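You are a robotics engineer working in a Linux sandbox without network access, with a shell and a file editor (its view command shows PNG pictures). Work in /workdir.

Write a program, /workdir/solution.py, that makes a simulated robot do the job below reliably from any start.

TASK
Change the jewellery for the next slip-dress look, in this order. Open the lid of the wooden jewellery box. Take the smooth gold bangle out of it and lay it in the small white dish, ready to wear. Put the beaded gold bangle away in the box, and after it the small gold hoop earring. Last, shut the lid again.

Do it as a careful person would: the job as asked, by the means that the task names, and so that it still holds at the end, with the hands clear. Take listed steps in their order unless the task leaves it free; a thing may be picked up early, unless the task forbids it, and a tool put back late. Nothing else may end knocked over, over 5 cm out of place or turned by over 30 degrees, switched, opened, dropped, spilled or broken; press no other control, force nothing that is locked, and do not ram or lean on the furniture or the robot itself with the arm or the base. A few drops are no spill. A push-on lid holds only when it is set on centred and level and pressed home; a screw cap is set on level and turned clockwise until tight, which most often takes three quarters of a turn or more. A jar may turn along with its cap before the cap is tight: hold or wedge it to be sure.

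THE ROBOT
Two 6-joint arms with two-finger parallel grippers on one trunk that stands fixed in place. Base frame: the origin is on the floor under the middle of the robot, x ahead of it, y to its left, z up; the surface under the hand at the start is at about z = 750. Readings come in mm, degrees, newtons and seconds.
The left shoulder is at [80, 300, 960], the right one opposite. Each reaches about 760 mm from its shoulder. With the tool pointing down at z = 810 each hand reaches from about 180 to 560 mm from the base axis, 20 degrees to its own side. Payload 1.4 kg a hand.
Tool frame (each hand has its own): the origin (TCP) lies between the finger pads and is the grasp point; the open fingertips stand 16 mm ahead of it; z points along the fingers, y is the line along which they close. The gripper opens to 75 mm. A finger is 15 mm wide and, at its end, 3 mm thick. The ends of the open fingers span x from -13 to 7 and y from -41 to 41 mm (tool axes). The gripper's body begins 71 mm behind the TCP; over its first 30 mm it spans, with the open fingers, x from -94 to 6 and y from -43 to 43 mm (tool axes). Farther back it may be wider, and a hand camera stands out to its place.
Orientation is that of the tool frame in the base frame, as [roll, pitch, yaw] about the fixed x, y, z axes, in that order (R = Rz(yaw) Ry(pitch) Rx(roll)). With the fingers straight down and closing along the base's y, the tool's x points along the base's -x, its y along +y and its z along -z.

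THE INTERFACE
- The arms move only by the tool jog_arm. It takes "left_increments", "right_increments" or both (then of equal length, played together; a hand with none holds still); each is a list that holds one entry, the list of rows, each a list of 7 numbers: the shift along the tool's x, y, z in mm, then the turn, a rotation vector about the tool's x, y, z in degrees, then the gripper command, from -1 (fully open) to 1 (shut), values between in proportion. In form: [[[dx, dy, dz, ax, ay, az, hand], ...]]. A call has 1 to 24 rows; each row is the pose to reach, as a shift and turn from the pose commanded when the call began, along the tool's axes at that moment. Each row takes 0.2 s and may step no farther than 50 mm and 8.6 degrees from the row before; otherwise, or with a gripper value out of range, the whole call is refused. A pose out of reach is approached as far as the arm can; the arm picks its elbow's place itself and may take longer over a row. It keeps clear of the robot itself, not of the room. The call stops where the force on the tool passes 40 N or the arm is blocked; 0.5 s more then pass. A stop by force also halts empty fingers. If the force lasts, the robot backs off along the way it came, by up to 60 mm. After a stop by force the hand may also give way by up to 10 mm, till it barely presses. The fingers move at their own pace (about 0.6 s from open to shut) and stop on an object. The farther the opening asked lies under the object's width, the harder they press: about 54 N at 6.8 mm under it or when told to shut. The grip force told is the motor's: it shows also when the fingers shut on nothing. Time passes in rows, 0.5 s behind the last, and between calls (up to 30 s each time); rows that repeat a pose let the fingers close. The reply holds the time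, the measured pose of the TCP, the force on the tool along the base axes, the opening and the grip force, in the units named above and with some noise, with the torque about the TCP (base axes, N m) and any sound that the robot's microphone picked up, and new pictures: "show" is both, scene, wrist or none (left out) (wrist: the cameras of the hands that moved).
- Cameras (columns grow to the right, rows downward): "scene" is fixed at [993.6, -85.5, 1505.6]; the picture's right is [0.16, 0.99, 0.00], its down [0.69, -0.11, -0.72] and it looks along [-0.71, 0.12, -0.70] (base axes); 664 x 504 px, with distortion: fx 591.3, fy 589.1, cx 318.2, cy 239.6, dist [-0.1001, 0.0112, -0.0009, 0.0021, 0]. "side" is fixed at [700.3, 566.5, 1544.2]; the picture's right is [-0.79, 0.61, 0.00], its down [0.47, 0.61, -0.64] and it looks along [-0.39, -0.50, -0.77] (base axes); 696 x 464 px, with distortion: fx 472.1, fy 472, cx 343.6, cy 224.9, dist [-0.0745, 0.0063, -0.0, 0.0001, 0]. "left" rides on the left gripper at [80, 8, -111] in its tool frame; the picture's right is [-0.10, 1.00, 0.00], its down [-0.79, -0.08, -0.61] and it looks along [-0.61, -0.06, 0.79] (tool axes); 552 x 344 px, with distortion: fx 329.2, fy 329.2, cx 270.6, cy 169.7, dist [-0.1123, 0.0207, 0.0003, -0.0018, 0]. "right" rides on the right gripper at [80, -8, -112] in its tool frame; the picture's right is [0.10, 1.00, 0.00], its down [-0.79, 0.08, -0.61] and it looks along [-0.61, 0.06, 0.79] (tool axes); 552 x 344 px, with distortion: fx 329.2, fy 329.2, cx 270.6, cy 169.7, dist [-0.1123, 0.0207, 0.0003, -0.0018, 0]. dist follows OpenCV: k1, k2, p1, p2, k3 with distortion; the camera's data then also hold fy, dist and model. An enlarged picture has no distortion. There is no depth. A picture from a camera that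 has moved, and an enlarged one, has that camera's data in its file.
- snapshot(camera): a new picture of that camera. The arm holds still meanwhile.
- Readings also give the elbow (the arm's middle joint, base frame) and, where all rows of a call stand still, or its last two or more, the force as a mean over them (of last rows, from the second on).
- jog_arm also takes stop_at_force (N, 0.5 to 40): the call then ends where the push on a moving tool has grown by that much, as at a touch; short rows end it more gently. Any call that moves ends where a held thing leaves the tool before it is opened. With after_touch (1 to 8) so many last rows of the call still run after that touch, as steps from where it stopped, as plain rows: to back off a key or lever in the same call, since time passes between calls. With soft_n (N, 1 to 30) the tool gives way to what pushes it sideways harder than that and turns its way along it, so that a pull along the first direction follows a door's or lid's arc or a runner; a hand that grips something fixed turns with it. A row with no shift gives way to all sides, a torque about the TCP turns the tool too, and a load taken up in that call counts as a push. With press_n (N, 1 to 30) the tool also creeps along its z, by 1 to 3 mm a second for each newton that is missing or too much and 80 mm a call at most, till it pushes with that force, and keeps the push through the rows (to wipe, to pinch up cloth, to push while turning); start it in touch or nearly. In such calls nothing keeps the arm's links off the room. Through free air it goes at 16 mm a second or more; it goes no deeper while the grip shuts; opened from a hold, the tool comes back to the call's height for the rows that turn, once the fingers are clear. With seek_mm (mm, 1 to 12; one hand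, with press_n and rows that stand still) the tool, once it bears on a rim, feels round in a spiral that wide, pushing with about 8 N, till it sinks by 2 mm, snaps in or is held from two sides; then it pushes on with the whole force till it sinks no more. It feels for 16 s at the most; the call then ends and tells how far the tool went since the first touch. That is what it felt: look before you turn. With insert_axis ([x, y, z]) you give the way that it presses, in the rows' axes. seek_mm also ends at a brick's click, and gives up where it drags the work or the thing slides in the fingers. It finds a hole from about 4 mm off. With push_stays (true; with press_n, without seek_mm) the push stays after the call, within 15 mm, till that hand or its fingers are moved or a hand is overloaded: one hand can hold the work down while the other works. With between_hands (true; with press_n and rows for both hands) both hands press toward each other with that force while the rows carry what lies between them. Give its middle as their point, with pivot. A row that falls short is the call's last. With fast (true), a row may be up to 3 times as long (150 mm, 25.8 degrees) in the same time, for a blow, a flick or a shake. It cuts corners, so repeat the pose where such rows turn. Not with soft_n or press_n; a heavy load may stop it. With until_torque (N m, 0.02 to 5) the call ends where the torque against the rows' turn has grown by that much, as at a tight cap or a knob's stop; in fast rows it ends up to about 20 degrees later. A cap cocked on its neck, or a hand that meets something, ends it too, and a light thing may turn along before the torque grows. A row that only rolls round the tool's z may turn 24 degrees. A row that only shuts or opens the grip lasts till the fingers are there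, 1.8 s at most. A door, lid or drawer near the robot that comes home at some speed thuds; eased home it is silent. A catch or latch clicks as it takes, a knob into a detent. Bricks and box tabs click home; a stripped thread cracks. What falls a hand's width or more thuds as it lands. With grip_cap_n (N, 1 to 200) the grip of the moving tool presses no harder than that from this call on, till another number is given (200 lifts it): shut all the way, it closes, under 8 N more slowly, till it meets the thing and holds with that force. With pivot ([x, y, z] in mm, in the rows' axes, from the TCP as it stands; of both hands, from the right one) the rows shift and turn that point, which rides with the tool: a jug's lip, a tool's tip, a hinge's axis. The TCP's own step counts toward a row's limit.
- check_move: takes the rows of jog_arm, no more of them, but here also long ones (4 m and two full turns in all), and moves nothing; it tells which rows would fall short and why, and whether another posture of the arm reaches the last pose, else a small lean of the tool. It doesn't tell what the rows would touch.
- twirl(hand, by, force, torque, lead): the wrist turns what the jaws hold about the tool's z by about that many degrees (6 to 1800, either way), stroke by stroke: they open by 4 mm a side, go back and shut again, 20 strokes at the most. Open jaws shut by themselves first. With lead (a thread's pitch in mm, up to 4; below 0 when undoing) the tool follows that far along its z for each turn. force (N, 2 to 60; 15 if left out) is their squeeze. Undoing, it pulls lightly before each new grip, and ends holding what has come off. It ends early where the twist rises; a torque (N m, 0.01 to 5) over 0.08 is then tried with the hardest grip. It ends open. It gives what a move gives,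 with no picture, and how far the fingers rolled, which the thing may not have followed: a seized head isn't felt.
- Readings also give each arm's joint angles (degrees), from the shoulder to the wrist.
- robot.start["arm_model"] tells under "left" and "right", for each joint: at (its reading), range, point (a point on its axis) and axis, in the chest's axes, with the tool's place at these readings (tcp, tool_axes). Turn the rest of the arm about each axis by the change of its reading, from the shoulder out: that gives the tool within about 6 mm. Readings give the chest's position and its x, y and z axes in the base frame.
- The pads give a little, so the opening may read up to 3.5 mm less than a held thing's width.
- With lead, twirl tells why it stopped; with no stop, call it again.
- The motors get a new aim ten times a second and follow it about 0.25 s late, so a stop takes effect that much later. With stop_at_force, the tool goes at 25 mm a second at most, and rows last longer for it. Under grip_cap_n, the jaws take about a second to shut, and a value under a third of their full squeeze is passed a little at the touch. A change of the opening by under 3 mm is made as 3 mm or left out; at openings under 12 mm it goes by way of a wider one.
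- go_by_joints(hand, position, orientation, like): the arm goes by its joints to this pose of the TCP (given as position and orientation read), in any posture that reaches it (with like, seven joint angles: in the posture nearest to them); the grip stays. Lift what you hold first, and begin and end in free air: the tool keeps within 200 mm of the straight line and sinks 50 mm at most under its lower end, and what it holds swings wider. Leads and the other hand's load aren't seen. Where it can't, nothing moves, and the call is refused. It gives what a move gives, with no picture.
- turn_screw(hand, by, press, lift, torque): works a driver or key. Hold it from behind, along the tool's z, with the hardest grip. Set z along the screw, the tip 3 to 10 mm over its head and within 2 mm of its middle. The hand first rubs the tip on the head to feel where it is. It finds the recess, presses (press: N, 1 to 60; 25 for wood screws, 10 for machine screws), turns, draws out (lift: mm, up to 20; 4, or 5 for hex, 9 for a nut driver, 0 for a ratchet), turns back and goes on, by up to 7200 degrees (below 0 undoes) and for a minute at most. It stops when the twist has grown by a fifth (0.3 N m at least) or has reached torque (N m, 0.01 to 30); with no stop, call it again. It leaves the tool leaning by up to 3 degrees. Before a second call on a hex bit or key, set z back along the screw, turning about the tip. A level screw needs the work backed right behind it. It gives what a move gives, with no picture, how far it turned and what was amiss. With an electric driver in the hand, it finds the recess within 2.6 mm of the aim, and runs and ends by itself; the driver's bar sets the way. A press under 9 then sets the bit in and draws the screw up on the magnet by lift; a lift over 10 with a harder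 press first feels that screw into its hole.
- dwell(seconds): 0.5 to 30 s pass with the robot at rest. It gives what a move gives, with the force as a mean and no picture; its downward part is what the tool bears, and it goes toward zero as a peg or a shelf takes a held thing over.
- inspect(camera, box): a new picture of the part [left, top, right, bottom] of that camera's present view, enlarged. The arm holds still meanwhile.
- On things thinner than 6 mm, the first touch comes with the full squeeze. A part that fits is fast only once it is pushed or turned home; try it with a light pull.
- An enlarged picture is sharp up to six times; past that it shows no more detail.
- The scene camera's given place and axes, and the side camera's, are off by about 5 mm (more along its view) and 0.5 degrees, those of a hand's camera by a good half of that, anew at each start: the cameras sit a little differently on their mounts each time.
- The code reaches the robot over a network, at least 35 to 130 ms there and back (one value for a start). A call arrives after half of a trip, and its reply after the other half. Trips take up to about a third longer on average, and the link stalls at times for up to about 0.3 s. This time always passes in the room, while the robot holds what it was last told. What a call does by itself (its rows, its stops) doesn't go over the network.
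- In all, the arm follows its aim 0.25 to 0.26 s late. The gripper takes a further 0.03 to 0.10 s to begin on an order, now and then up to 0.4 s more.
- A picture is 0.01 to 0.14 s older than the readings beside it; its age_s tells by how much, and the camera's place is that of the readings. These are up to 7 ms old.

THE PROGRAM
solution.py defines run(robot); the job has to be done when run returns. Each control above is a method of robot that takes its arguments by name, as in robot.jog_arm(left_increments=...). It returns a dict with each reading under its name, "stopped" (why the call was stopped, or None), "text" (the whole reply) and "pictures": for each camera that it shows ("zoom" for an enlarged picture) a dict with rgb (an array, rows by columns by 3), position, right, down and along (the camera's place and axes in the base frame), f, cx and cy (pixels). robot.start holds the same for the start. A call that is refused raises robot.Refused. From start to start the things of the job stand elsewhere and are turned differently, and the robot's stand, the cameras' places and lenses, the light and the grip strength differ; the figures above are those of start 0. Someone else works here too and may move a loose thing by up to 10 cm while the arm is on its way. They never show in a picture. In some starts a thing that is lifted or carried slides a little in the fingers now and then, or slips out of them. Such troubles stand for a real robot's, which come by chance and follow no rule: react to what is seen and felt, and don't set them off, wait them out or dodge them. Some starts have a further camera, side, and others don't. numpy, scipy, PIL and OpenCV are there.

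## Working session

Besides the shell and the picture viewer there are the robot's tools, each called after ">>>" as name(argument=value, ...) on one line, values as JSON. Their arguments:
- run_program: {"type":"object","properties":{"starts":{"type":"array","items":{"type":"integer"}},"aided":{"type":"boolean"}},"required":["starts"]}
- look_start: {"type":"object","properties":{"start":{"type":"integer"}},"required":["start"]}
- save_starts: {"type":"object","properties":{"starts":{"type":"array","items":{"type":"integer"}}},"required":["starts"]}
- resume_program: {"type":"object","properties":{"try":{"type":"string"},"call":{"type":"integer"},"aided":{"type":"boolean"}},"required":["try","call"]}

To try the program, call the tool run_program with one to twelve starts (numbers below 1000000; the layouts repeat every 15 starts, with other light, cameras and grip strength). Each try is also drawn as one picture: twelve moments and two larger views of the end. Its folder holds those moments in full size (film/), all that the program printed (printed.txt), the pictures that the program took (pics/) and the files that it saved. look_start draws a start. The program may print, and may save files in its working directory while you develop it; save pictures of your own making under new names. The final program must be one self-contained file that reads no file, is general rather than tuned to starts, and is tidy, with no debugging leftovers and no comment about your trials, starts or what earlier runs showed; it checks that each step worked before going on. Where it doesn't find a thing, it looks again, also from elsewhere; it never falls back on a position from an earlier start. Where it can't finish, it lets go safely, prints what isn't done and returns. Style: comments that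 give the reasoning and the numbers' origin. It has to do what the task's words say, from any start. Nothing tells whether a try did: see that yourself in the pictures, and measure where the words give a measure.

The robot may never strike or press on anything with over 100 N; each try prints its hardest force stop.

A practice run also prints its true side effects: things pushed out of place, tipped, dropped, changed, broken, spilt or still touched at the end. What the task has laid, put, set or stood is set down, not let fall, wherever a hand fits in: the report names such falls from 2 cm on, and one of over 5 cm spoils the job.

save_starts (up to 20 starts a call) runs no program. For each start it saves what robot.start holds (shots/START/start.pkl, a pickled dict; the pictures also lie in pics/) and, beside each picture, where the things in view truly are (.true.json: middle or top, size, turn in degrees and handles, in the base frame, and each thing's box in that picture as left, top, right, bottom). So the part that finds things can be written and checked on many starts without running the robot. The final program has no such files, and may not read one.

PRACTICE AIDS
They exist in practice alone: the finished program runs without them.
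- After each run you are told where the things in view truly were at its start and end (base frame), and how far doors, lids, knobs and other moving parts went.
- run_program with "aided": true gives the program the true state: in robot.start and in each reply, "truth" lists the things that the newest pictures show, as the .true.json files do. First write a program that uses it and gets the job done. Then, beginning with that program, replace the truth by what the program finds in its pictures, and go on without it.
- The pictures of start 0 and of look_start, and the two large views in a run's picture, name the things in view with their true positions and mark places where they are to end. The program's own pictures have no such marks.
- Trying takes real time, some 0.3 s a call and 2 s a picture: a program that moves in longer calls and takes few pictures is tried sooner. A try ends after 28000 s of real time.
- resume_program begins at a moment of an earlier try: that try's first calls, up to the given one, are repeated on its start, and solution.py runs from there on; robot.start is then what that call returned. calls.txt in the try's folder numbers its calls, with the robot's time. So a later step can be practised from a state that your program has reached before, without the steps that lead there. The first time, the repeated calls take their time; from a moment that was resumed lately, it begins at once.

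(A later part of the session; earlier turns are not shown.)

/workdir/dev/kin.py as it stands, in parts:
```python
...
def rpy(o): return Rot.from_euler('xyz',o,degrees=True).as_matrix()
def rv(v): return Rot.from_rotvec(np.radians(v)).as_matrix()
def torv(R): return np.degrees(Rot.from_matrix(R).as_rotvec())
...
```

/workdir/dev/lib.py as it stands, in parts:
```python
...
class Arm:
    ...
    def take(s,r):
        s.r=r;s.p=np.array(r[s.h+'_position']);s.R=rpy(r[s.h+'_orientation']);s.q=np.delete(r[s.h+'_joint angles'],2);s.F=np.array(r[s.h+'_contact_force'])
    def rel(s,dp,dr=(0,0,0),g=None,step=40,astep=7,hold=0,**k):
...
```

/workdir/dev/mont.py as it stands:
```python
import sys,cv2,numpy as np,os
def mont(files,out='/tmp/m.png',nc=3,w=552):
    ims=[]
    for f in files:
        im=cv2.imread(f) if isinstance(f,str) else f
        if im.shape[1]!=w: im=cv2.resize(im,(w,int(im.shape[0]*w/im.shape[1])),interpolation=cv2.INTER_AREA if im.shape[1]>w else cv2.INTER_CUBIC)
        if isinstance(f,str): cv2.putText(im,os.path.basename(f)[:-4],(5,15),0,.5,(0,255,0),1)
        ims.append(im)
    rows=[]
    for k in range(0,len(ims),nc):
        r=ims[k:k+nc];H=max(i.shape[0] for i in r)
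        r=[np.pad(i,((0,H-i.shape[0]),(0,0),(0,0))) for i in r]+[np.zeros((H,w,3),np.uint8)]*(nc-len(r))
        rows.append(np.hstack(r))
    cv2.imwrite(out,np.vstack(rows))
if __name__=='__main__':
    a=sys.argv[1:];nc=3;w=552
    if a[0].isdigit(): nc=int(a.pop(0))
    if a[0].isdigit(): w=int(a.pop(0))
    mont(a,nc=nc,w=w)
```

>>> run_program(starts=[0,2,3], aided=true)

```text
start 0: the program ran to its end; ended at 104 s after 92 calls; force stops 0; side effects: none; picture: runs/003_start0/film.png
truly, at the start (base frame, mm): jewellery box lid middle [479.0, -60.0, 804.0], turned to -0.0 degrees (shut 0.0, open 105.0); trinket dish top [350.0, 90.0, 754.0], turned -174.0 degrees; beaded bangle middle [414.0, 343.0, 755.0], turned -42.0 degrees; hoop earring middle [511.0, -277.0, 752.0], turned -162.0 degrees; notebook cover middle [440.0, -423.0, 757.0], turned to 0.0 degrees (shut 178.0, open 0.0); green pen middle [463.0, -514.0, 763.0], turned -1.0 degrees; trinket dish middle [350.0, 90.0, 759.0], turned -174.0 degrees; ribbon marker middle [305.0, -496.0, 733.0]; jewellery box middle [480.0, -60.0, 775.0], turned 0.0 degrees; open notebook middle [440.0, -575.0, 755.0], turned 0.0 degrees; scented candle middle [718.0, 297.0, 806.0], turned -40.0 degrees; soft leather tie belt middle [757.0, -362.0, 768.0], its own corners [[744.0, -378.0, 779.0], [769.0, -347.0, 776.0], [762.0, -343.0, 754.0], [737.0, -373.0, 754.0]], 8% lying open; scented candle middle [762.0, 392.0, 806.0], turned 0.0 degrees; round tray middle [775.0, 338.0, 757.0], turned 0.0 degrees; spiral notepad middle [713.0, 84.0, 754.0], turned -55.0 degrees; scented candle middle [815.0, 318.0, 800.0], turned -75.0 degrees
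truly, at the end (base frame, mm): jewellery box lid middle [479.0, -60.0, 804.0], turned to -0.0 degrees (shut 0.0, open 105.0); trinket dish top [350.0, 90.0, 754.0], turned -174.0 degrees; beaded bangle middle [414.0, 343.0, 755.0], turned -42.0 degrees; hoop earring middle [511.0, -277.0, 752.0], turned -162.0 degrees; notebook cover middle [440.0, -423.0, 757.0], turned to 0.0 degrees (shut 178.0, open 0.0); trinket dish middle [350.0, 90.0, 759.0], turned -174.0 degrees; green pen middle [463.0, -514.0, 763.0], turned -1.0 degrees; ribbon marker middle [305.0, -496.0, 733.0]; jewellery box middle [480.0, -60.0, 775.0], turned 0.0 degrees; open notebook middle [440.0, -575.0, 755.0], turned 0.0 degrees; scented candle middle [718.0, 297.0, 806.0], turned -40.0 degrees; soft leather tie belt middle [757.0, -362.0, 768.0], its own corners [[744.0, -378.0, 779.0], [769.0, -347.0, 776.0], [762.0, -343.0, 754.0], [737.0, -373.0, 754.0]], 8% lying open; scented candle middle [762.0, 392.0, 806.0], turned 0.0 degrees; round tray middle [775.0, 338.0, 757.0], turned 0.0 degrees; spiral notepad middle [713.0, 84.0, 754.0], turned -55.0 degrees; scented candle middle [815.0, 318.0, 800.0], turned -75.0 degrees
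truly, parts that move: jewellery box lid turns from 0 (shut) to 105 (open) degrees: -0 at the start, -0 to -0 on the way, -0 at the end; notebook cover turns from 178 (shut) to 0 (open) degrees: 0 at the start, 0 to 0 on the way, 0 at the end
 939.6] err [0.6 1.  4.8] [-1.1  0.1 -0.5] F [-2.   5.3 -1.8] q [ 57.1  36.5  64.8  72.  117.5  50.7] None
left t 67.8 to [394.5  43.7 896.5] err [ 0.9 -0.9 -3.1] [ 0.9 -0.2  0.2] F [ 1.2 -2.2  0.9] q [ 38.3  22.8  97.7  36.4  85.1 -27.8] None
left t 69.3 to [373.2  48.  936.4] err [ 0.3  3.4 -4.2] [ 0.5 -0.  -0.3] F [ 1.9 -0.9 -1.1] q [ 38.6  16.3  97.4  43.   84.7 -21.5] None
left t 72.7 to [355.8 -57.4 985.1] err [1.6 1.1 9.7] [-0.6 -0.9 -0.1] F [-4.4  4.9 -3.5] q [44.3 42.7 43.  81.7 84.8 47.5] None
left t 75.2 to [309.8 -19.5 891.2] err [-4.8 -3.1 -7.3] [0.2 1.7 0.6] F [ 3.1 -4.4  0.2] q [ 57.8  29.2  89.8  48.4 107.6  20.5] None
left t 76.9 to [343.9 -44.5 928.3] err [-4.   0.1  7.5] [-0.9 -0.8 -0.8] F [-3.5  4.3 -1.7] q [ 55.7  34.3  70.1  62.1 111.6  36.2] None
left t 78.8 to [330.1  50.2 901.3] err [ 3.4 -0.1 -3.3] [1.1 0.1 1. ] F [ 3.3 -3.1 -0.7] q [ 37.3  15.1 106.9  39.3  86.4  30.5] None
left t 80.7 to [346.   -8.  921.7] err [0.1 0.2 4.9] [-1.4 -0.2 -0.2] F [-3.1  4.3 -1.5] q [47.1 33.9 71.6 64.4 94.6 17.6] None
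left t 82.4 to [295.7  -4.1 904.1] err [ 2.6  1.2 -5.4] [ 1.6  0.2 -0.1] F [ 0.5 -1.3 -0.5] q [ 49.3  12.6 110.9  30.5  90.8  26. ] None
left t 84.3 to [310.8 -38.5 880.4] err [-2.6 -0.6  5.4] [-1.4 -0.2 -0.5] F [-0.8  4.9  0. ] q [ 56.7  23.3  98.7  38.3 108.7  50.9] None
left t 86.0 to [311.3 -47.  907.3] err [-0.3  0.   0.6] [ 0.6 -0.4 -0.1] F [-2.9  3.8 -1.2] q [ 53.8  30.3  81.6  58.  102.9  66.1] None
left t 88.4 to [409.2 -55.3 900.8] err [-0.8 -0.1  1.2] [-0.  -0.2  0.5] F [-5.5  5.2 -2.1] q [43.9 51.9 46.8 67.3 90.5 21.6] None
left t 90.2 to [341.2   0.2 932.1] err [ 0.4 -0.  -7.8] [0.7 0.9 0. ] F [ 4.6 -3.2  1. ] q [41.9 29.2 80.4 57.7 81.2 12.5] None
left t 92.9 to [405.1 -40.7 898.5] err [1.1 0.1 8.8] [-1.2 -0.5 -0.5] F [-4.4  4.  -0.8] q [41.8 42.1 63.2 61.7 95.6 64. ] None
left t 95.5 to [363.8 -29.9 927. ] err [  0.4   1.3 -10.2] [1.7 0.7 0.8] F [-0.2  0.9 -2.7] q [42.5 39.5 65.6 63.7 83.  22.6] None
left t 97.3 to [400.4 -37.4 891.5] err [ 0.3 -2.1 11.5] [-1.7 -1.  -0.6] F [-3.6  4.6 -1.3] q [43.9 50.2 49.4 71.5 97.5 44.1] None
left t 99.4 to [295.3 -15.7 906.1] err [ 0.3  1.2 -6.4] [1.4 0.6 0.7] F [ 2.9 -3.3  0.2] q [ 52.6  16.1 105.4  35.3  95.7  27.5] None
left t 101.2 to [405.9 -58.4 891.3] err [-0.2 -3.3  6.3] [-0.9 -1.1 -0.9] F [-9.8  8.7 -2.1] q [43.2 52.3 47.4 67.2 89.1 34.4] None
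left t 103.8 to [398.7 300.7 925. ] err [-5.6 -0.7 -5.6] [-0.2  1.3  0.3] F [ 1.3 -1.   0.2] q [-0.3 25.2 87.6 68.2 89.4  0. ] None

start 2: the program ran to its end; ended at 105 s after 92 calls; force stops 0; side effects: none; picture: runs/003_start2/film.png
truly, at the start (base frame, mm): jewellery box lid middle [429.0, -110.0, 804.0], turned to -0.0 degrees (shut 0.0, open 105.0); trinket dish top [329.0, 82.0, 754.0], turned -177.0 degrees; beaded bangle middle [343.0, 245.0, 755.0], turned 122.0 degrees; hoop earring middle [282.0, -322.0, 752.0], turned 89.0 degrees; notebook cover middle [390.0, -473.0, 757.0], turned to 0.0 degrees (shut 178.0, open 0.0); jewellery box middle [430.0, -110.0, 775.0], turned 0.0 degrees; trinket dish middle [329.0, 82.0, 759.0], turned -177.0 degrees; green pen middle [413.0, -564.0, 763.0], turned -1.0 degrees; scented candle middle [668.0, 247.0, 806.0], turned -40.0 degrees; ribbon marker middle [255.0, -546.0, 733.0]; scented candle middle [712.0, 342.0, 806.0], turned 0.0 degrees; open notebook middle [390.0, -625.0, 755.0], turned 0.0 degrees; soft leather tie belt middle [707.0, -412.0, 768.0], its own corners [[694.0, -428.0, 779.0], [719.0, -397.0, 776.0], [712.0, -393.0, 754.0], [687.0, -423.0, 754.0]], 8% lying open; round tray middle [725.0, 288.0, 757.0], turned 0.0 degrees; scented candle middle [765.0, 268.0, 800.0], turned -75.0 degrees; spiral notepad middle [663.0, 34.0, 754.0], turned -55.0 degrees
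truly, at the end (base frame, mm): jewellery box lid middle [429.0, -110.0, 804.0], turned to -0.0 degrees (shut 0.0, open 105.0); trinket dish top [329.0, 82.0, 754.0], turned -177.0 degrees; beaded bangle middle [343.0, 245.0, 755.0], turned 122.0 degrees; hoop earring middle [282.0, -322.0, 752.0], turned 89.0 degrees; notebook cover middle [390.0, -473.0, 757.0], turned to 0.0 degrees (shut 178.0, open 0.0); jewellery box middle [430.0, -110.0, 775.0], turned 0.0 degrees; trinket dish middle [329.0, 82.0, 759.0], turned -177.0 degrees; scented candle middle [668.0, 247.0, 806.0], turned -40.0 degrees; green pen middle [413.0, -564.0, 763.0], turned -1.0 degrees; ribbon marker middle [255.0, -546.0, 733.0]; scented candle middle [712.0, 342.0, 806.0], turned 0.0 degrees; open notebook middle [390.0, -625.0, 755.0], turned 0.0 degrees; soft leather tie belt middle [707.0, -412.0, 768.0], its own corners [[694.0, -428.0, 779.0], [719.0, -397.0, 776.0], [712.0, -393.0, 754.0], [687.0, -423.0, 754.0]], 8% lying open; round tray middle [725.0, 288.0, 757.0], turned 0.0 degrees; scented candle middle [765.0, 268.0, 800.0], turned -75.0 degrees; spiral notepad middle [663.0, 34.0, 754.0], turned -55.0 degrees
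truly, parts that move: jewellery box lid turns from 0 (shut) to 105 (open) degrees: -0 at the start, -0 to -0 on the way, -0 at the end; notebook cover turns from 178 (shut) to 0 (open) degrees: 0 at the start, 0 to 0 on the way, 0 at the end
r [ 1.3 -2.9  5.5] [-0.6 -0.4 -0.3] F [ 3.2 -1.6  0.7] q [ 48.4  21.2  98.3  35.8  88.  -18.7] None
left t 69.1 to [341.3 -20.7 939.9] err [-1.3  1.6  6.6] [-0.6 -1.3 -0.4] F [-3.5  2.5 -0.3] q [46.4 43.1 52.5 80.1 81.8 -8. ] None
left t 71.0 to [323.2  -2.  936.4] err [ 0.3 -0.5 -6.3] [0.4 1.5 0.9] F [ 5.2 -5.   2.1] q [49.4 17.4 96.3 43.5 88.5 -9.9] None
left t 73.8 to [280.1   0.2 901.3] err [-0.9  0.5 -0.1] [ 0.3 -0.3 -0.7] F [ 2.9 -3.5  0.5] q [ 49.2  13.1 108.9  38.1  89.4  40.1] None
left t 75.7 to [296.  -58.  921.7] err [1.5 1.  6.5] [-1.2 -0.4  0.9] F [-2.   4.5 -0.8] q [56.2 36.7 66.8 67.6 96.5 27.5] None
left t 78.4 to [418.   60.4 923.8] err [-0.3 -1.3  0.7] [ 0.8 -0.7 -0.1] F [-3.8  0.8 -0.5] q [ 28.9  39.9  63.3  72.2  66.6 -45.1] None
left t 80.9 to [291.2 -49.8 932.1] err [ 0.5  0.6 -5.7] [ 0.2  1.2 -0.7] F [ 3.6 -3.8  0.2] q [51.4 29.1 80.2 56.6 82.6 21.2] None
left t 82.4 to [347.3 -23.2 908.2] err [-0.9  0.   7.1] [-0.6 -0.4 -0.2] F [-4.3  4.5 -1.5] q [45.8 37.3 69.  64.3 89.2 23.2] None
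left t 84.8 to [369.4 -34.6 887.6] err [1.3 0.6 1.6] [-0.2  0.2  0.8] F [-0.2  1.2 -0.3] q [ 51.7  40.3  70.8  55.2  99.8 -11. ] None
left t 86.5 to [290.5 -12.5 887.4] err [ 0.3 -0.4 -6.7] [ 1.   0.1 -0.7] F [ 0.9 -0.1 -1.3] q [ 57.9  16.5 110.2  28.4  99.9  -0.7] None
left t 88.0 to [330.5   9.2 927.3] err [-1.2  3.1 -0.4] [-0.  -0.4  0.6] F [-0.1  0.3 -1.5] q [ 46.9  16.3  98.4  42.7  87.  -12. ] None
left t 89.8 to [408.9 -20.7 939.5] err [-1.8 -3.3  8.2] [-1.1 -0.1 -0.3] F [-5.2  4.  -1.4] q [ 45.1  43.4  51.7  69.8  89.7 -24.6] None
left t 91.7 to [312.1  -7.9 915.6] err [ 2.3  1.1 -7.2] [ 1.3  0.6 -0.4] F [ 3.4 -4.2  0.2] q [ 55.8  17.2 102.8  35.8 103.5   1.1] None
left t 94.0 to [312.5 -43.  962.7] err [-2.5  2.4  6. ] [-0.7 -1.2 -0.3] F [-4.7  4.3 -1.3] q [47.9 37.8 57.1 78.1 81.4 24.4] None
left t 96.5 to [298.3  36.8 914.9] err [-0.7 -1.8 -4.9] [0.3 1.4 0.9] F [ 3.  -3.4  0.2] q [ 53.9   8.5 113.   34.9 100.7  -6.8] None
left t 98.6 to [319.5 -31.5 973.9] err [-1.   1.2  6. ] [-0.4 -1.4 -0.9] F [-3.4  3.  -1.3] q [50.9 31.5 63.3 72.4 91.6 16.6] None
left t 100.8 to [378.4 -55.6 911.6] err [-1.6  1.6  0.6] [0.2 0.8 0.9] F [-4.9  5.5 -1. ] q [ 49.1  47.3  52.7  67.7  89.4 -12.7] None
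left t 102.3 to [353.9 -41.7 916.3] err [ 1.3 -2.9 -8.1] [0.  0.5 0.2] F [ 3.7 -5.3  1.3] q [ 53.7  36.7  72.4  55.2  97.5 -16.8] None
left t 105.2 to [397.1 297.5 925.6] err [2.7 2.5 5.2] [ 0.4 -1.1 -1. ] F [-1.3 -0.5 -0.3] q [ 0.2 24.2 86.1 68.5 90.  -1.4] None

start 3: the program ran to its end; ended at 102 s after 92 calls; force stops 0; side effects: none; picture: runs/003_start3/film.png
truly, at the start (base frame, mm): jewellery box lid middle [479.0, -10.0, 804.0], turned to -0.0 degrees (shut 0.0, open 105.0); trinket dish top [439.0, 145.0, 754.0], turned 4.0 degrees; beaded bangle middle [410.0, 299.0, 755.0], turned 33.0 degrees; hoop earring middle [387.0, -201.0, 752.0], turned -95.0 degrees; notebook cover middle [440.0, -373.0, 757.0], turned to 0.0 degrees (shut 178.0, open 0.0); trinket dish middle [439.0, 145.0, 759.0], turned 4.0 degrees; green pen middle [463.0, -464.0, 763.0], turned -1.0 degrees; ribbon marker middle [305.0, -446.0, 733.0]; open notebook middle [440.0, -525.0, 755.0], turned 0.0 degrees; jewellery box middle [480.0, -10.0, 775.0], turned 0.0 degrees; scented candle middle [718.0, 347.0, 806.0], turned -40.0 degrees; soft leather tie belt middle [757.0, -312.0, 768.0], its own corners [[744.0, -328.0, 779.0], [769.0, -297.0, 776.0], [762.0, -293.0, 754.0], [737.0, -323.0, 754.0]], 8% lying open; spiral notepad middle [713.0, 134.0, 754.0], turned -55.0 degrees; scented candle middle [762.0, 442.0, 806.0], turned 0.0 degrees; round tray middle [775.0, 388.0, 757.0], turned 0.0 degrees; scented candle middle [815.0, 368.0, 800.0], turned -75.0 degrees
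truly, at the end (base frame, mm): jewellery box lid middle [479.0, -10.0, 804.0], turned to -0.0 degrees (shut 0.0, open 105.0); trinket dish top [439.0, 145.0, 754.0], turned 4.0 degrees; beaded bangle middle [410.0, 299.0, 755.0], turned 33.0 degrees; hoop earring middle [387.0, -201.0, 752.0], turned -95.0 degrees; notebook cover middle [440.0, -373.0, 757.0], turned to 0.0 degrees (shut 178.0, open 0.0); trinket dish middle [439.0, 145.0, 759.0], turned 4.0 degrees; green pen middle [463.0, -464.0, 763.0], turned -1.0 degrees; ribbon marker middle [305.0, -446.0, 733.0]; open notebook middle [440.0, -525.0, 755.0], turned 0.0 degrees; jewellery box middle [480.0, -10.0, 775.0], turned 0.0 degrees; scented candle middle [718.0, 347.0, 806.0], turned -40.0 degrees; soft leather tie belt middle [757.0, -312.0, 768.0], its own corners [[744.0, -328.0, 779.0], [769.0, -297.0, 776.0], [762.0, -293.0, 754.0], [737.0, -323.0, 754.0]], 8% lying open; spiral notepad middle [713.0, 134.0, 754.0], turned -55.0 degrees; scented candle middle [762.0, 442.0, 806.0], turned 0.0 degrees; round tray middle [775.0, 388.0, 757.0], turned 0.0 degrees; scented candle middle [815.0, 368.0, 800.0], turned -75.0 degrees
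truly, parts that move: jewellery box lid turns from 0 (shut) to 105 (open) degrees: -0 at the start, -0 to -0 on the way, -0 at the end; notebook cover turns from 178 (shut) to 0 (open) degrees: 0 at the start, 0 to 0 on the way, 0 at the end
 [-0.8 -1.8 -5.7] [1.3 0.4 0. ] F [ 3.4 -2.7  1.3] q [ 33.   11.3 103.7  43.   83.1 -26.5] None
left t 64.9 to [352.8 -29.1 947.6] err [0.9 2.8 7.1] [-1.1 -0.4 -0.1] F [-4.8  6.1 -2.2] q [46.3 40.7 54.  79.1 96.8 49. ] None
left t 66.4 to [355.8  -7.4 985.1] err [ 0.3 -2.6 -5.3] [0.9 0.1 0.2] F [ 2.7 -2.8  1.4] q [40.1 33.2 62.  74.2 84.5 43.7] None
left t 68.9 to [309.8  30.5 891.2] err [-0.5  0.1 -0.8] [-0.4  0.6  0.5] F [ 2.7 -2.8  0.9] q [ 53.1  18.8 103.4  42.6 107.   15.5] None
left t 70.5 to [343.9   5.5 928.3] err [-3.4 -1.1  4.6] [-0.4 -0.5 -1.3] F [-3.6  3.8 -0.9] q [ 51.7  24.9  85.1  55.4 110.5  31.6] None
left t 72.4 to [343.7   5.2 954.8] err [0.6 0.7 1.7] [ 0.4 -0.6  0.1] F [-3.   2.9 -0.9] q [ 48.5  31.6  68.6  73.6 107.8  50.7] None
left t 74.2 to [330.1 100.2 901.3] err [ 0.9 -0.2 -5.3] [0.4 0.8 0.7] F [ 1.6 -2.1  1. ] q [ 30.    9.4 114.4  38.2  83.1  23.6] None
left t 76.1 to [333.7 -14.8 921. ] err [-2.6  1.1  7.2] [-1.   0.  -0.5] F [-1.9  3.6 -0.9] q [ 52.2  35.2  69.6  68.8 105.3  31.1] None
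left t 77.5 to [346.   42.  921.7] err [ 1.5 -0.4 -4.9] [ 1.3 -0.2  0.7] F [ 3.1 -2.6 -0.2] q [42.9 27.9 83.3 60.5 95.9 13.9] None
left t 79.4 to [295.7  45.9 904.1] err [1.  0.1 0.3] [ 0.2  0.  -0.5] F [ 3.2 -3.   0.5] q [ 43.1   3.7 120.3  28.8  87.1  20.4] None
left t 81.2 to [310.8  11.5 880.4] err [-1.4 -0.1  4.1] [-1.3 -0.2 -0.1] F [-1.5  2.3 -0.1] q [ 52.   15.  110.5  33.6 107.4  46.9] None
left t 82.9 to [311.3   3.  907.3] err [-0.8  0.3 -0.4] [ 0.6 -0.3 -0.1] F [-3.1  3.5 -0.6] q [ 49.3  21.4  94.9  52.7 102.   61.6] None
left t 85.2 to [409.2  -5.3 900.8] err [ 0.1 -0.1  0.8] [-0.3 -0.5  0.6] F [-2.3  1.8  0.3] q [39.3 40.9 66.2 58.4 89.4 17.3] None
left t 87.7 to [308.3 -56.  940.2] err [ 2.3 -0.4 -6. ] [ 0.4  1.3 -0.4] F [ 2.9 -1.8 -0.3] q [ 54.5  29.3  77.2  62.4 103.3  72.8] None
left t 90.3 to [341.2  50.2 932.1] err [ 0.4 -0.8  0.4] [ 0.1 -0.5  0.1] F [ 2.1 -2.2  0.5] q [36.6 20.7 90.6 55.3 80.4  7.1] None
left t 93.0 to [405.1   9.3 898.5] err [-1.5  2.9  6.4] [-1.  -0.1 -0.2] F [-3.6  4.2 -0.6] q [36.8 33.3 78.3 55.5 94.5 59.4] None
left t 96.8 to [472.2  38.8 895.4] err [ 0.9 -1.2  2.9] [-0.2 -0.2  0.6] F [-2.1  1.9 -0.3] q [ 37.9  50.2  51.9  66.3  97.5 -35. ] None
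left t 99.5 to [363.8  20.1 927. ] err [-1.   0.3 -8.6] [ 1.6  0.8 -0.8] F [ 4.4 -4.   0.8] q [37.7 31.8 77.7 60.3 81.8 16.3] None
left t 101.8 to [397.8 300.4 925.6] err [-2.4 -1.1  1.7] [-1.2 -1.1  0.3] F [-5.   0.4 -1.3] q [-0.6 23.1 88.4 67.1 88.5 -0.4] None
```

```bash
cd /workdir/runs; python3 ../dev/mont.py 4 480 $(ls 003_start2/pics/*_right.png | sed -n 2,5p) $(ls 003_start2/pics/*_left.png | sed -n 2,5p) $(ls 003_start3/pics/*_right.png | sed -n 6,9p) $(ls 003_start0/pics/*_left.png | sed -n 6,9p)
```

```text
(no output)
```

View /tmp/m.png

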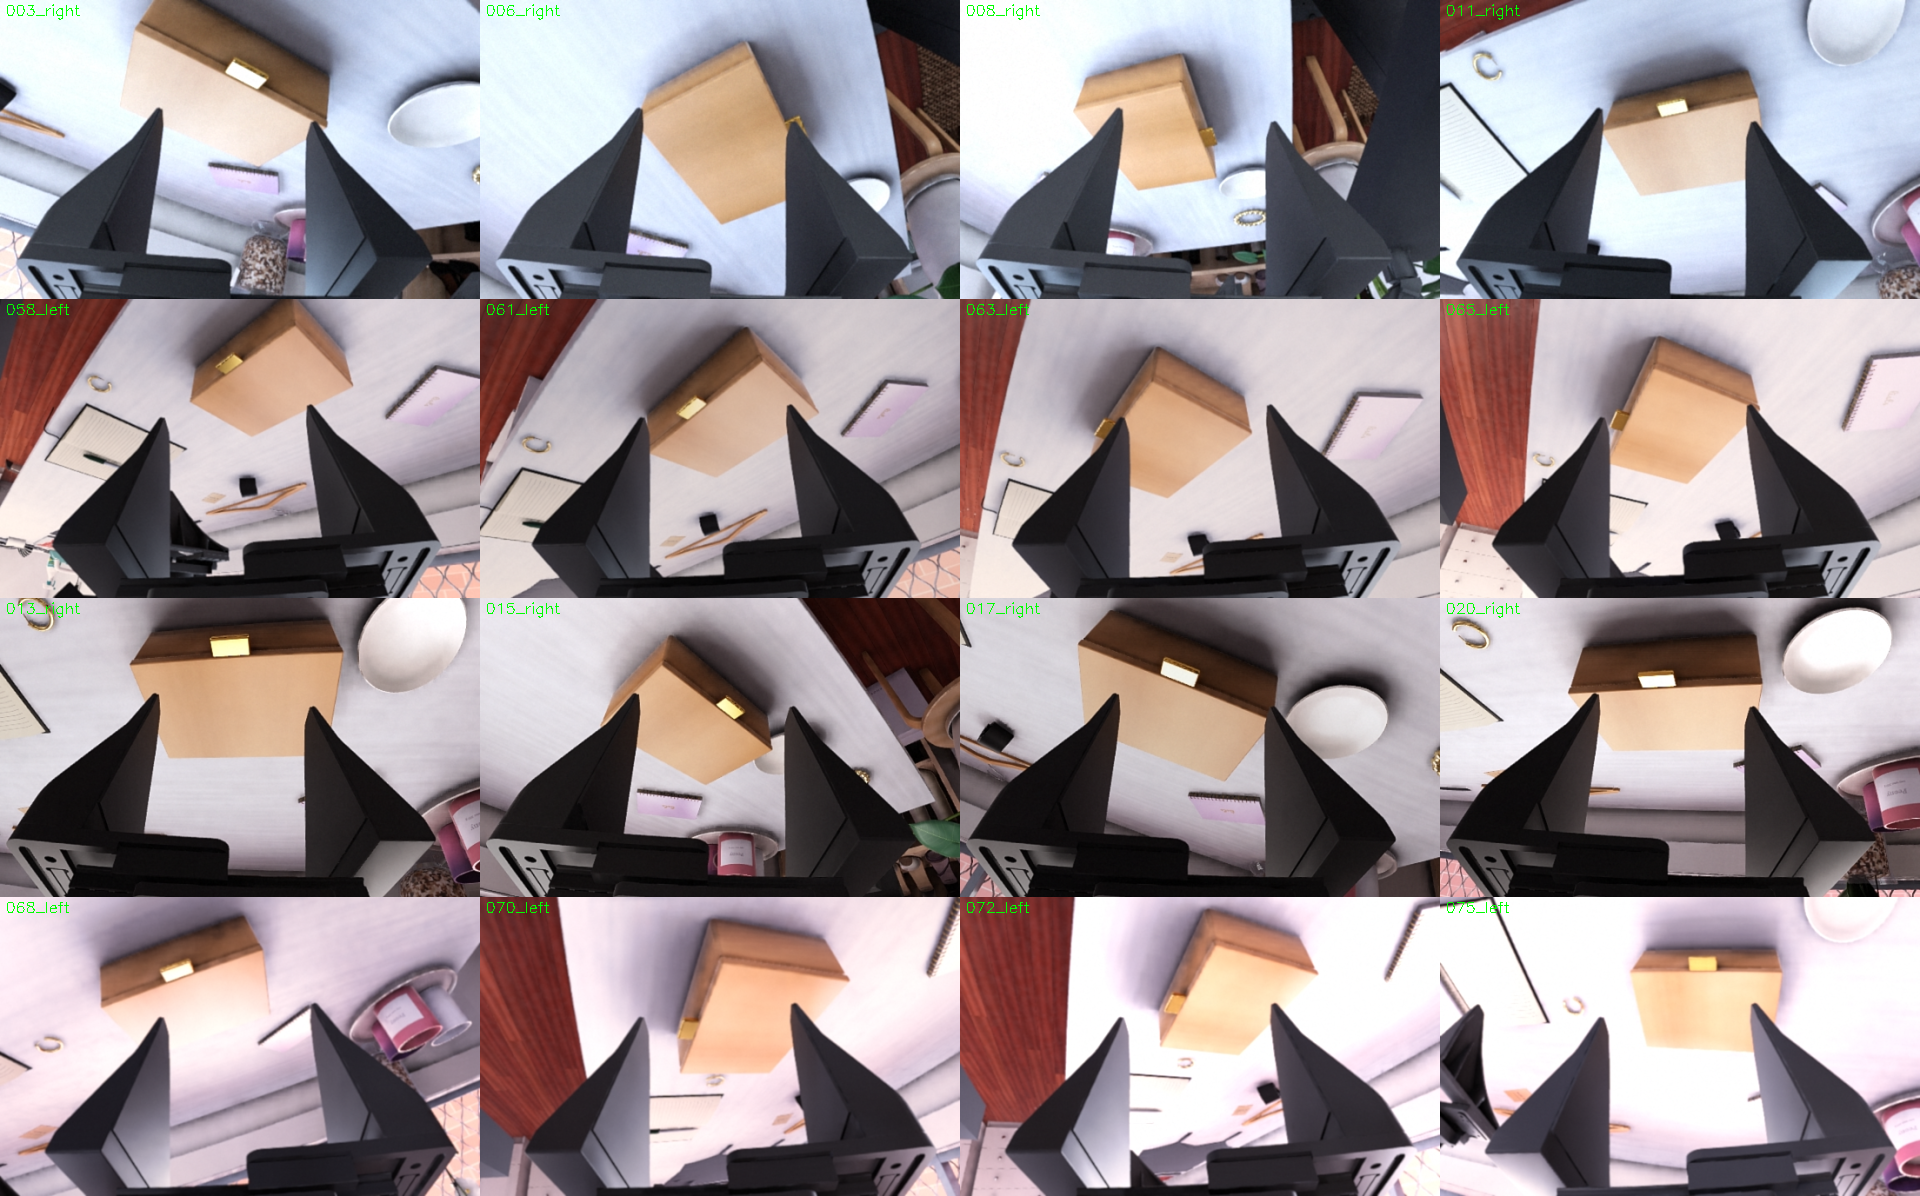

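```bash
cd /workdir; cat > dev/vis.py <<'E'
import numpy as np, cv2
from kin import *
from scipy.ndimage import map_coordinates, gaussian_filter1d
class Cam:
    def __init__(s,pic):
        s.rgb=pic['rgb'];s.p=np.array(pic['position'],float)
        u,_,v=np.linalg.svd(np.array([pic['right'],pic['down'],pic['along']],float).T);s.R=u@v
        s.f=np.array([pic['f'],pic.get('fy',pic['f'])]);s.c=np.array([pic['cx'],pic['cy']]);s.k=np.array(pic.get('dist',np.zeros(5)),float)
        s.h,s.w=s.rgb.shape[:2]
    def distort(s,n):
        x,y=n[...,0],n[...,1];r=np.minimum(x*x+y*y,1.6);k=s.k
        g=1+k[0]*r+k[1]*r*r
        return np.stack([x*g+2*k[2]*x*y+k[3]*(r+2*x*x),y*g+k[2]*(r+2*y*y)+2*k[3]*x*y],-1)
    def proj(s,P,p=None,R=None):
        c=(np.asarray(P,float)-(s.p if p is None else p))@(s.R if R is None else R)
        return s.distort(c[...,:2]/np.maximum(c[...,2:],1))*s.f+s.c
    def ray(s,uv):
        d=(np.asarray(uv,float)-s.c)/s.f;n=d.copy()
        for _ in range(8): n=n+d-s.distort(n)
        return np.concatenate([n,np.ones(n.shape[:-1]+(1,))],-1)@s.R.T
    def plane(s,uv,z):
        d=s.ray(uv);return s.p+d*((z-s.p[2])/d[...,2:])
def sample(im,uv): return map_coordinates(im,[uv[...,1],uv[...,0]],order=1,mode='nearest')
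def warm(rgb):
    a=rgb.astype(np.float32);return (a[...,0]-a[...,2])/(a.max(-1)+25)
def blocks(c,W=87,front=62,top=58,tab=(76,15,51.5,56.5)):
    o=np.array([c[0],c[1],750.])
    return [(o+[-60,-85,0],o+[60,85,50]),(o+[-front,-W,50],o+[60,W,top]),(o+[-tab[0],-tab[1],tab[2]],o+[-front,tab[1],tab[3]])]
def hit(o,d,B):
    best=np.full(d.shape[:-1],np.inf);lab=np.full(d.shape[:-1],-1)
    for i,(lo,hi) in enumerate(B):
        a=(lo-o)/d;b=(hi-o)/d;n=np.minimum(a,b);t=n.max(-1);ok=(t<np.maximum(a,b).min(-1))&(t>0)&(t<best)
        best=np.where(ok,t,best);lab=np.where(ok,i*3+n.argmax(-1),lab)
    return best,lab
def edges(B,step=4):
    P=[];T=[];I=[];n=0
    for lo,hi in B:
        for a in range(3):
            b,c=(a+1)%3,(a+2)%3
            for u in(lo,hi):
                for v in(lo,hi):
                    m=max(1,int((hi[a]-lo[a]-4)/step));p=np.zeros((m,3));p[:,a]=lo[a]+2+(np.arange(m)+.5)/m*(hi[a]-lo[a]-4);p[:,b]=u[b];p[:,c]=v[c]
                    P.append(p);T.append(np.tile(np.eye(3)[a],(m,1)));I+= [n]*m;n+=1
    return np.vstack(P),np.vstack(T),np.array(I)
def finger_mask(cam):
    a=cv2.GaussianBlur(cam.rgb,(0,0),1)
    m=(a.max(-1)<125)&(warm(a)<0.13)
    m[:int(cam.h*.28)]=0
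    m=cv2.morphologyEx(m.astype(np.uint8),cv2.MORPH_OPEN,np.ones((3,3)))
    return cv2.dilate(m,np.ones((7,7)))
def measure(cam,B,L,feat,mask):
    P,T,I=edges(B)
    t,_=hit(cam.p,P-cam.p+1e-9,B);k=t>0.995
    P,T,I=P[k],T[k],I[k]
    uv=cam.proj(P);tg=cam.proj(P+T)-uv;n=np.stack([-tg[:,1],tg[:,0]],1);n/=np.linalg.norm(n,axis=1)[:,None]+1e-9
    la=hit(cam.p,cam.ray(uv+.7*n),B)[1];lb=hit(cam.p,cam.ray(uv-.7*n),B)[1]
    k=((la<0)!=(lb<0))&(uv>L+3).all(1)&(uv<[cam.w-L-4,cam.h-L-4]).all(1)
    n=n*np.where(la<0,1,-1)[:,None]
    P,uv,n,I=P[k],uv[k],n[k],I[k]
    s=np.arange(-L-2,L+2.01,.5)
    S=uv[:,None]+s[None,:,None]*n[:,None]
    g=-gaussian_filter1d(sample(feat,S),2,axis=1,order=1)*2
    g[sample(mask.astype(np.float32),S)>0]=0
    g[:,:3]=0;g[:,-3:]=0
    j=np.clip(g.argmax(1),1,len(s)-2);r=np.arange(len(j));a,b,c=g[r,j-1],g[r,j],g[r,j+1]
    off=s[j]+.25*(a-c)/(a-2*b+c-1e-9)
    k=(b>3)&(a>0)&(c>0)
    return P[k],(uv+off[:,None]*n)[k],n[k],I[k]
def pnp(cam,B):
    a=cam.rgb.astype(np.float32);feat=a[...,0]-a[...,2];mask=finger_mask(cam)
    # coarse: slide the silhouette over the warm pixels
    uv=np.stack(np.meshgrid(np.arange(0,cam.w,4),np.arange(0,cam.h,4)),-1)
    sil=(hit(cam.p,cam.ray(uv),B)[1]>=0).astype(np.float32)
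    w=((warm(cam.rgb)>.17)&(a[...,1]>.55*a[...,0])).astype(np.float32)*2-1;w[mask>0]=0;w=w[::4,::4]
    sc=cv2.matchTemplate(np.pad(w,14),sil,cv2.TM_CCORR);dy,dx=np.array(np.unravel_index(sc.argmax(),sc.shape))*4-56
    cam.R=cam.R@rv(np.degrees([dy/cam.f[0],-dx/cam.f[0],0]))
    for L in(16,12,8,6,4,3,3):
        P,uv,n,I=measure(cam,B,L,feat,mask);c=P.mean(0)
        for it in range(4):
            def res(x): R=rv(x[3:]);return ((cam.proj(P,c+R@(cam.p-c)+x[:3],R@cam.R)-uv)*n).sum(1)
            r=res(np.zeros(6));J=np.array([(res(e*.01)-r)/.01 for e in np.eye(6)]).T
            w=1/(1+(r/(L/6))**2)
            H=J.T@(J*w[:,None]);x=-np.linalg.solve(H+np.eye(6)*(L/3)**2*.03,J.T@(w*r))
            R=rv(x[3:]);cam.p=c+R@(cam.p-c)+x[:3];cam.R=R@cam.R
    return dict(P=P,uv=uv,n=n,I=I,r=r,H=H)
E
cat > dev/cal1.py <<'E'
import sys,pickle; sys.path.insert(0,'/workdir/dev')
from vis import *
from mont import mont
np.set_printoptions(precision=1,suppress=True,linewidth=160)
out={};ims=[]
for st in(0,2,3):
    L=pickle.load(open(f'/workdir/runs/003_start{st}/log.pkl','rb'));s0=L[0][2]
    box=[t for t in s0['truth'] if t['name']=='jewellery box'][0]['centre'];B=blocks(box)
    for i,(n,k,o) in enumerate(L):
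        if n!='snapshot':continue
        h=k['camera'];cam=Cam(o['pictures'][h]);p0,R0=cam.p,cam.R
        m=pnp(cam,B);r=L[i-1][2]
        tcp=np.array(r[h+'_position']);t2=cam.p+cam.R@R0.T@(tcp-p0)
        q=np.delete(r[h+'_joint angles'],2)
        out.setdefault((st,h),[]).append(dict(m=m,cam=cam,p0=p0,R0=R0,q=q,qprev=np.delete(L[i-2][2].get(h+'_joint angles',L[max(0,i-3)][2][h+'_joint angles']),2),tcp=tcp,R=rpy(r[h+'_orientation']),s0=s0,box=box))
        if st==0 and len(out[st,h])<9: print(st,h,len(m['r']),'%.2f'%np.median(abs(m['r'])),'tcp',t2-tcp,'rot',torv(cam.R@R0.T),'q',q)
        if len(out[st,h])==3:
            im=cv2.resize(cam.rgb[...,::-1],None,fx=2,fy=2,interpolation=cv2.INTER_CUBIC)
            for u,v in zip(cam.proj(m['P']),m['uv']):
                cv2.circle(im,tuple((u*2+1).astype(int)),1,(255,0,0),-1);cv2.circle(im,tuple((v*2+1).astype(int)),1,(0,160,0),-1)
            ims.append(im[:500,200:900])
mont(ims,w=660)
pickle.dump(out,open('/tmp/cal.pkl','wb'))
E
python3 dev/cal1.py
```

```text
0 right 16 0.15 tcp [24.8  8.8 28. ] rot [-0.3 -2.7 -2.1] q [ 43.5  16.7 106.3  35.1 108.   16.2]
0 right 135 0.14 tcp [ 2.1 -1.4  6.1] rot [-0.2 -0.5 -2.2] q [ 23.4  44.4  57.2  78.8  89.3 -34.3]
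0 right 128 0.16 tcp [-2.9 -4.5  6.1] rot [-0.5 -1.5 -2.5] q [ 14.9  15.9  95.   62.5  77.3 -55.4]
0 right 108 0.12 tcp [-2.   5.8  7.3] rot [-0.9 -1.2 -3.4] q [40.9 30.6 71.9 74.9 94.7 61.7]
0 right 148 0.13 tcp [-3.9  3.9  8.7] rot [ 0.4 -0.9 -3.1] q [ 44.9  21.2  89.1  55.1 102.8  52.9]
0 right 50 0.05 tcp [11.   4.1  7.3] rot [-0.9 -2.1 -2.9] q [32.9 28.8 78.7 57.3 89.1 35.6]
0 right 142 0.23 tcp [-0.9  4.1  6.5] rot [-0.7 -1.1 -3.2] q [36.1 38.1 68.7 69.5 99.7 50.2]
0 right 126 0.35 tcp [-2.2 -0.6  7.8] rot [ 0.5 -2.2 -2.1] q [ 34.7  36.4  65.7  80.4 100.8 -40.3]
0 left 140 0.28 tcp [-2.3 10.4 -3.7] rot [ 0.8  1.2 -2.5] q [37.2 65.  26.5 79.4 83.3 52. ]
0 left 119 0.22 tcp [ 0.7  9.  -1.2] rot [ 2.3  1.7 -2.5] q [48.5 27.2 85.3 54.2 98.8  3.2]
0 left 115 0.08 tcp [ 1.   8.1 -0.5] rot [ 1.   1.2 -2.8] q [ 30.1  33.2  74.7  60.7  83.5 -23.8]
0 left 159 0.18 tcp [ 1.9  7.8 -0.1] rot [ 1.   1.2 -3.1] q [ 30.   33.1  70.9  65.5  79.3 -33.1]
0 left 114 0.17 tcp [1.3 8.9 0.4] rot [ 2.8  2.6 -2.2] q [ 57.1  36.5  64.8  72.  117.5  50.7]
0 left 133 0.16 tcp [ 0.9  7.  -3.2] rot [ 1.9  0.9 -2.7] q [ 38.3  22.8  97.7  36.4  85.1 -27.8]
0 left 143 0.13 tcp [ 0.1  9.  -1.3] rot [ 2.1  0.7 -2.4] q [ 38.6  16.3  97.4  43.   84.7 -21.5]
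0 left 148 0.15 tcp [0.1 8.5 1.3] rot [ 1.4  1.3 -2.7] q [44.3 42.7 43.  81.7 84.8 47.5]
```

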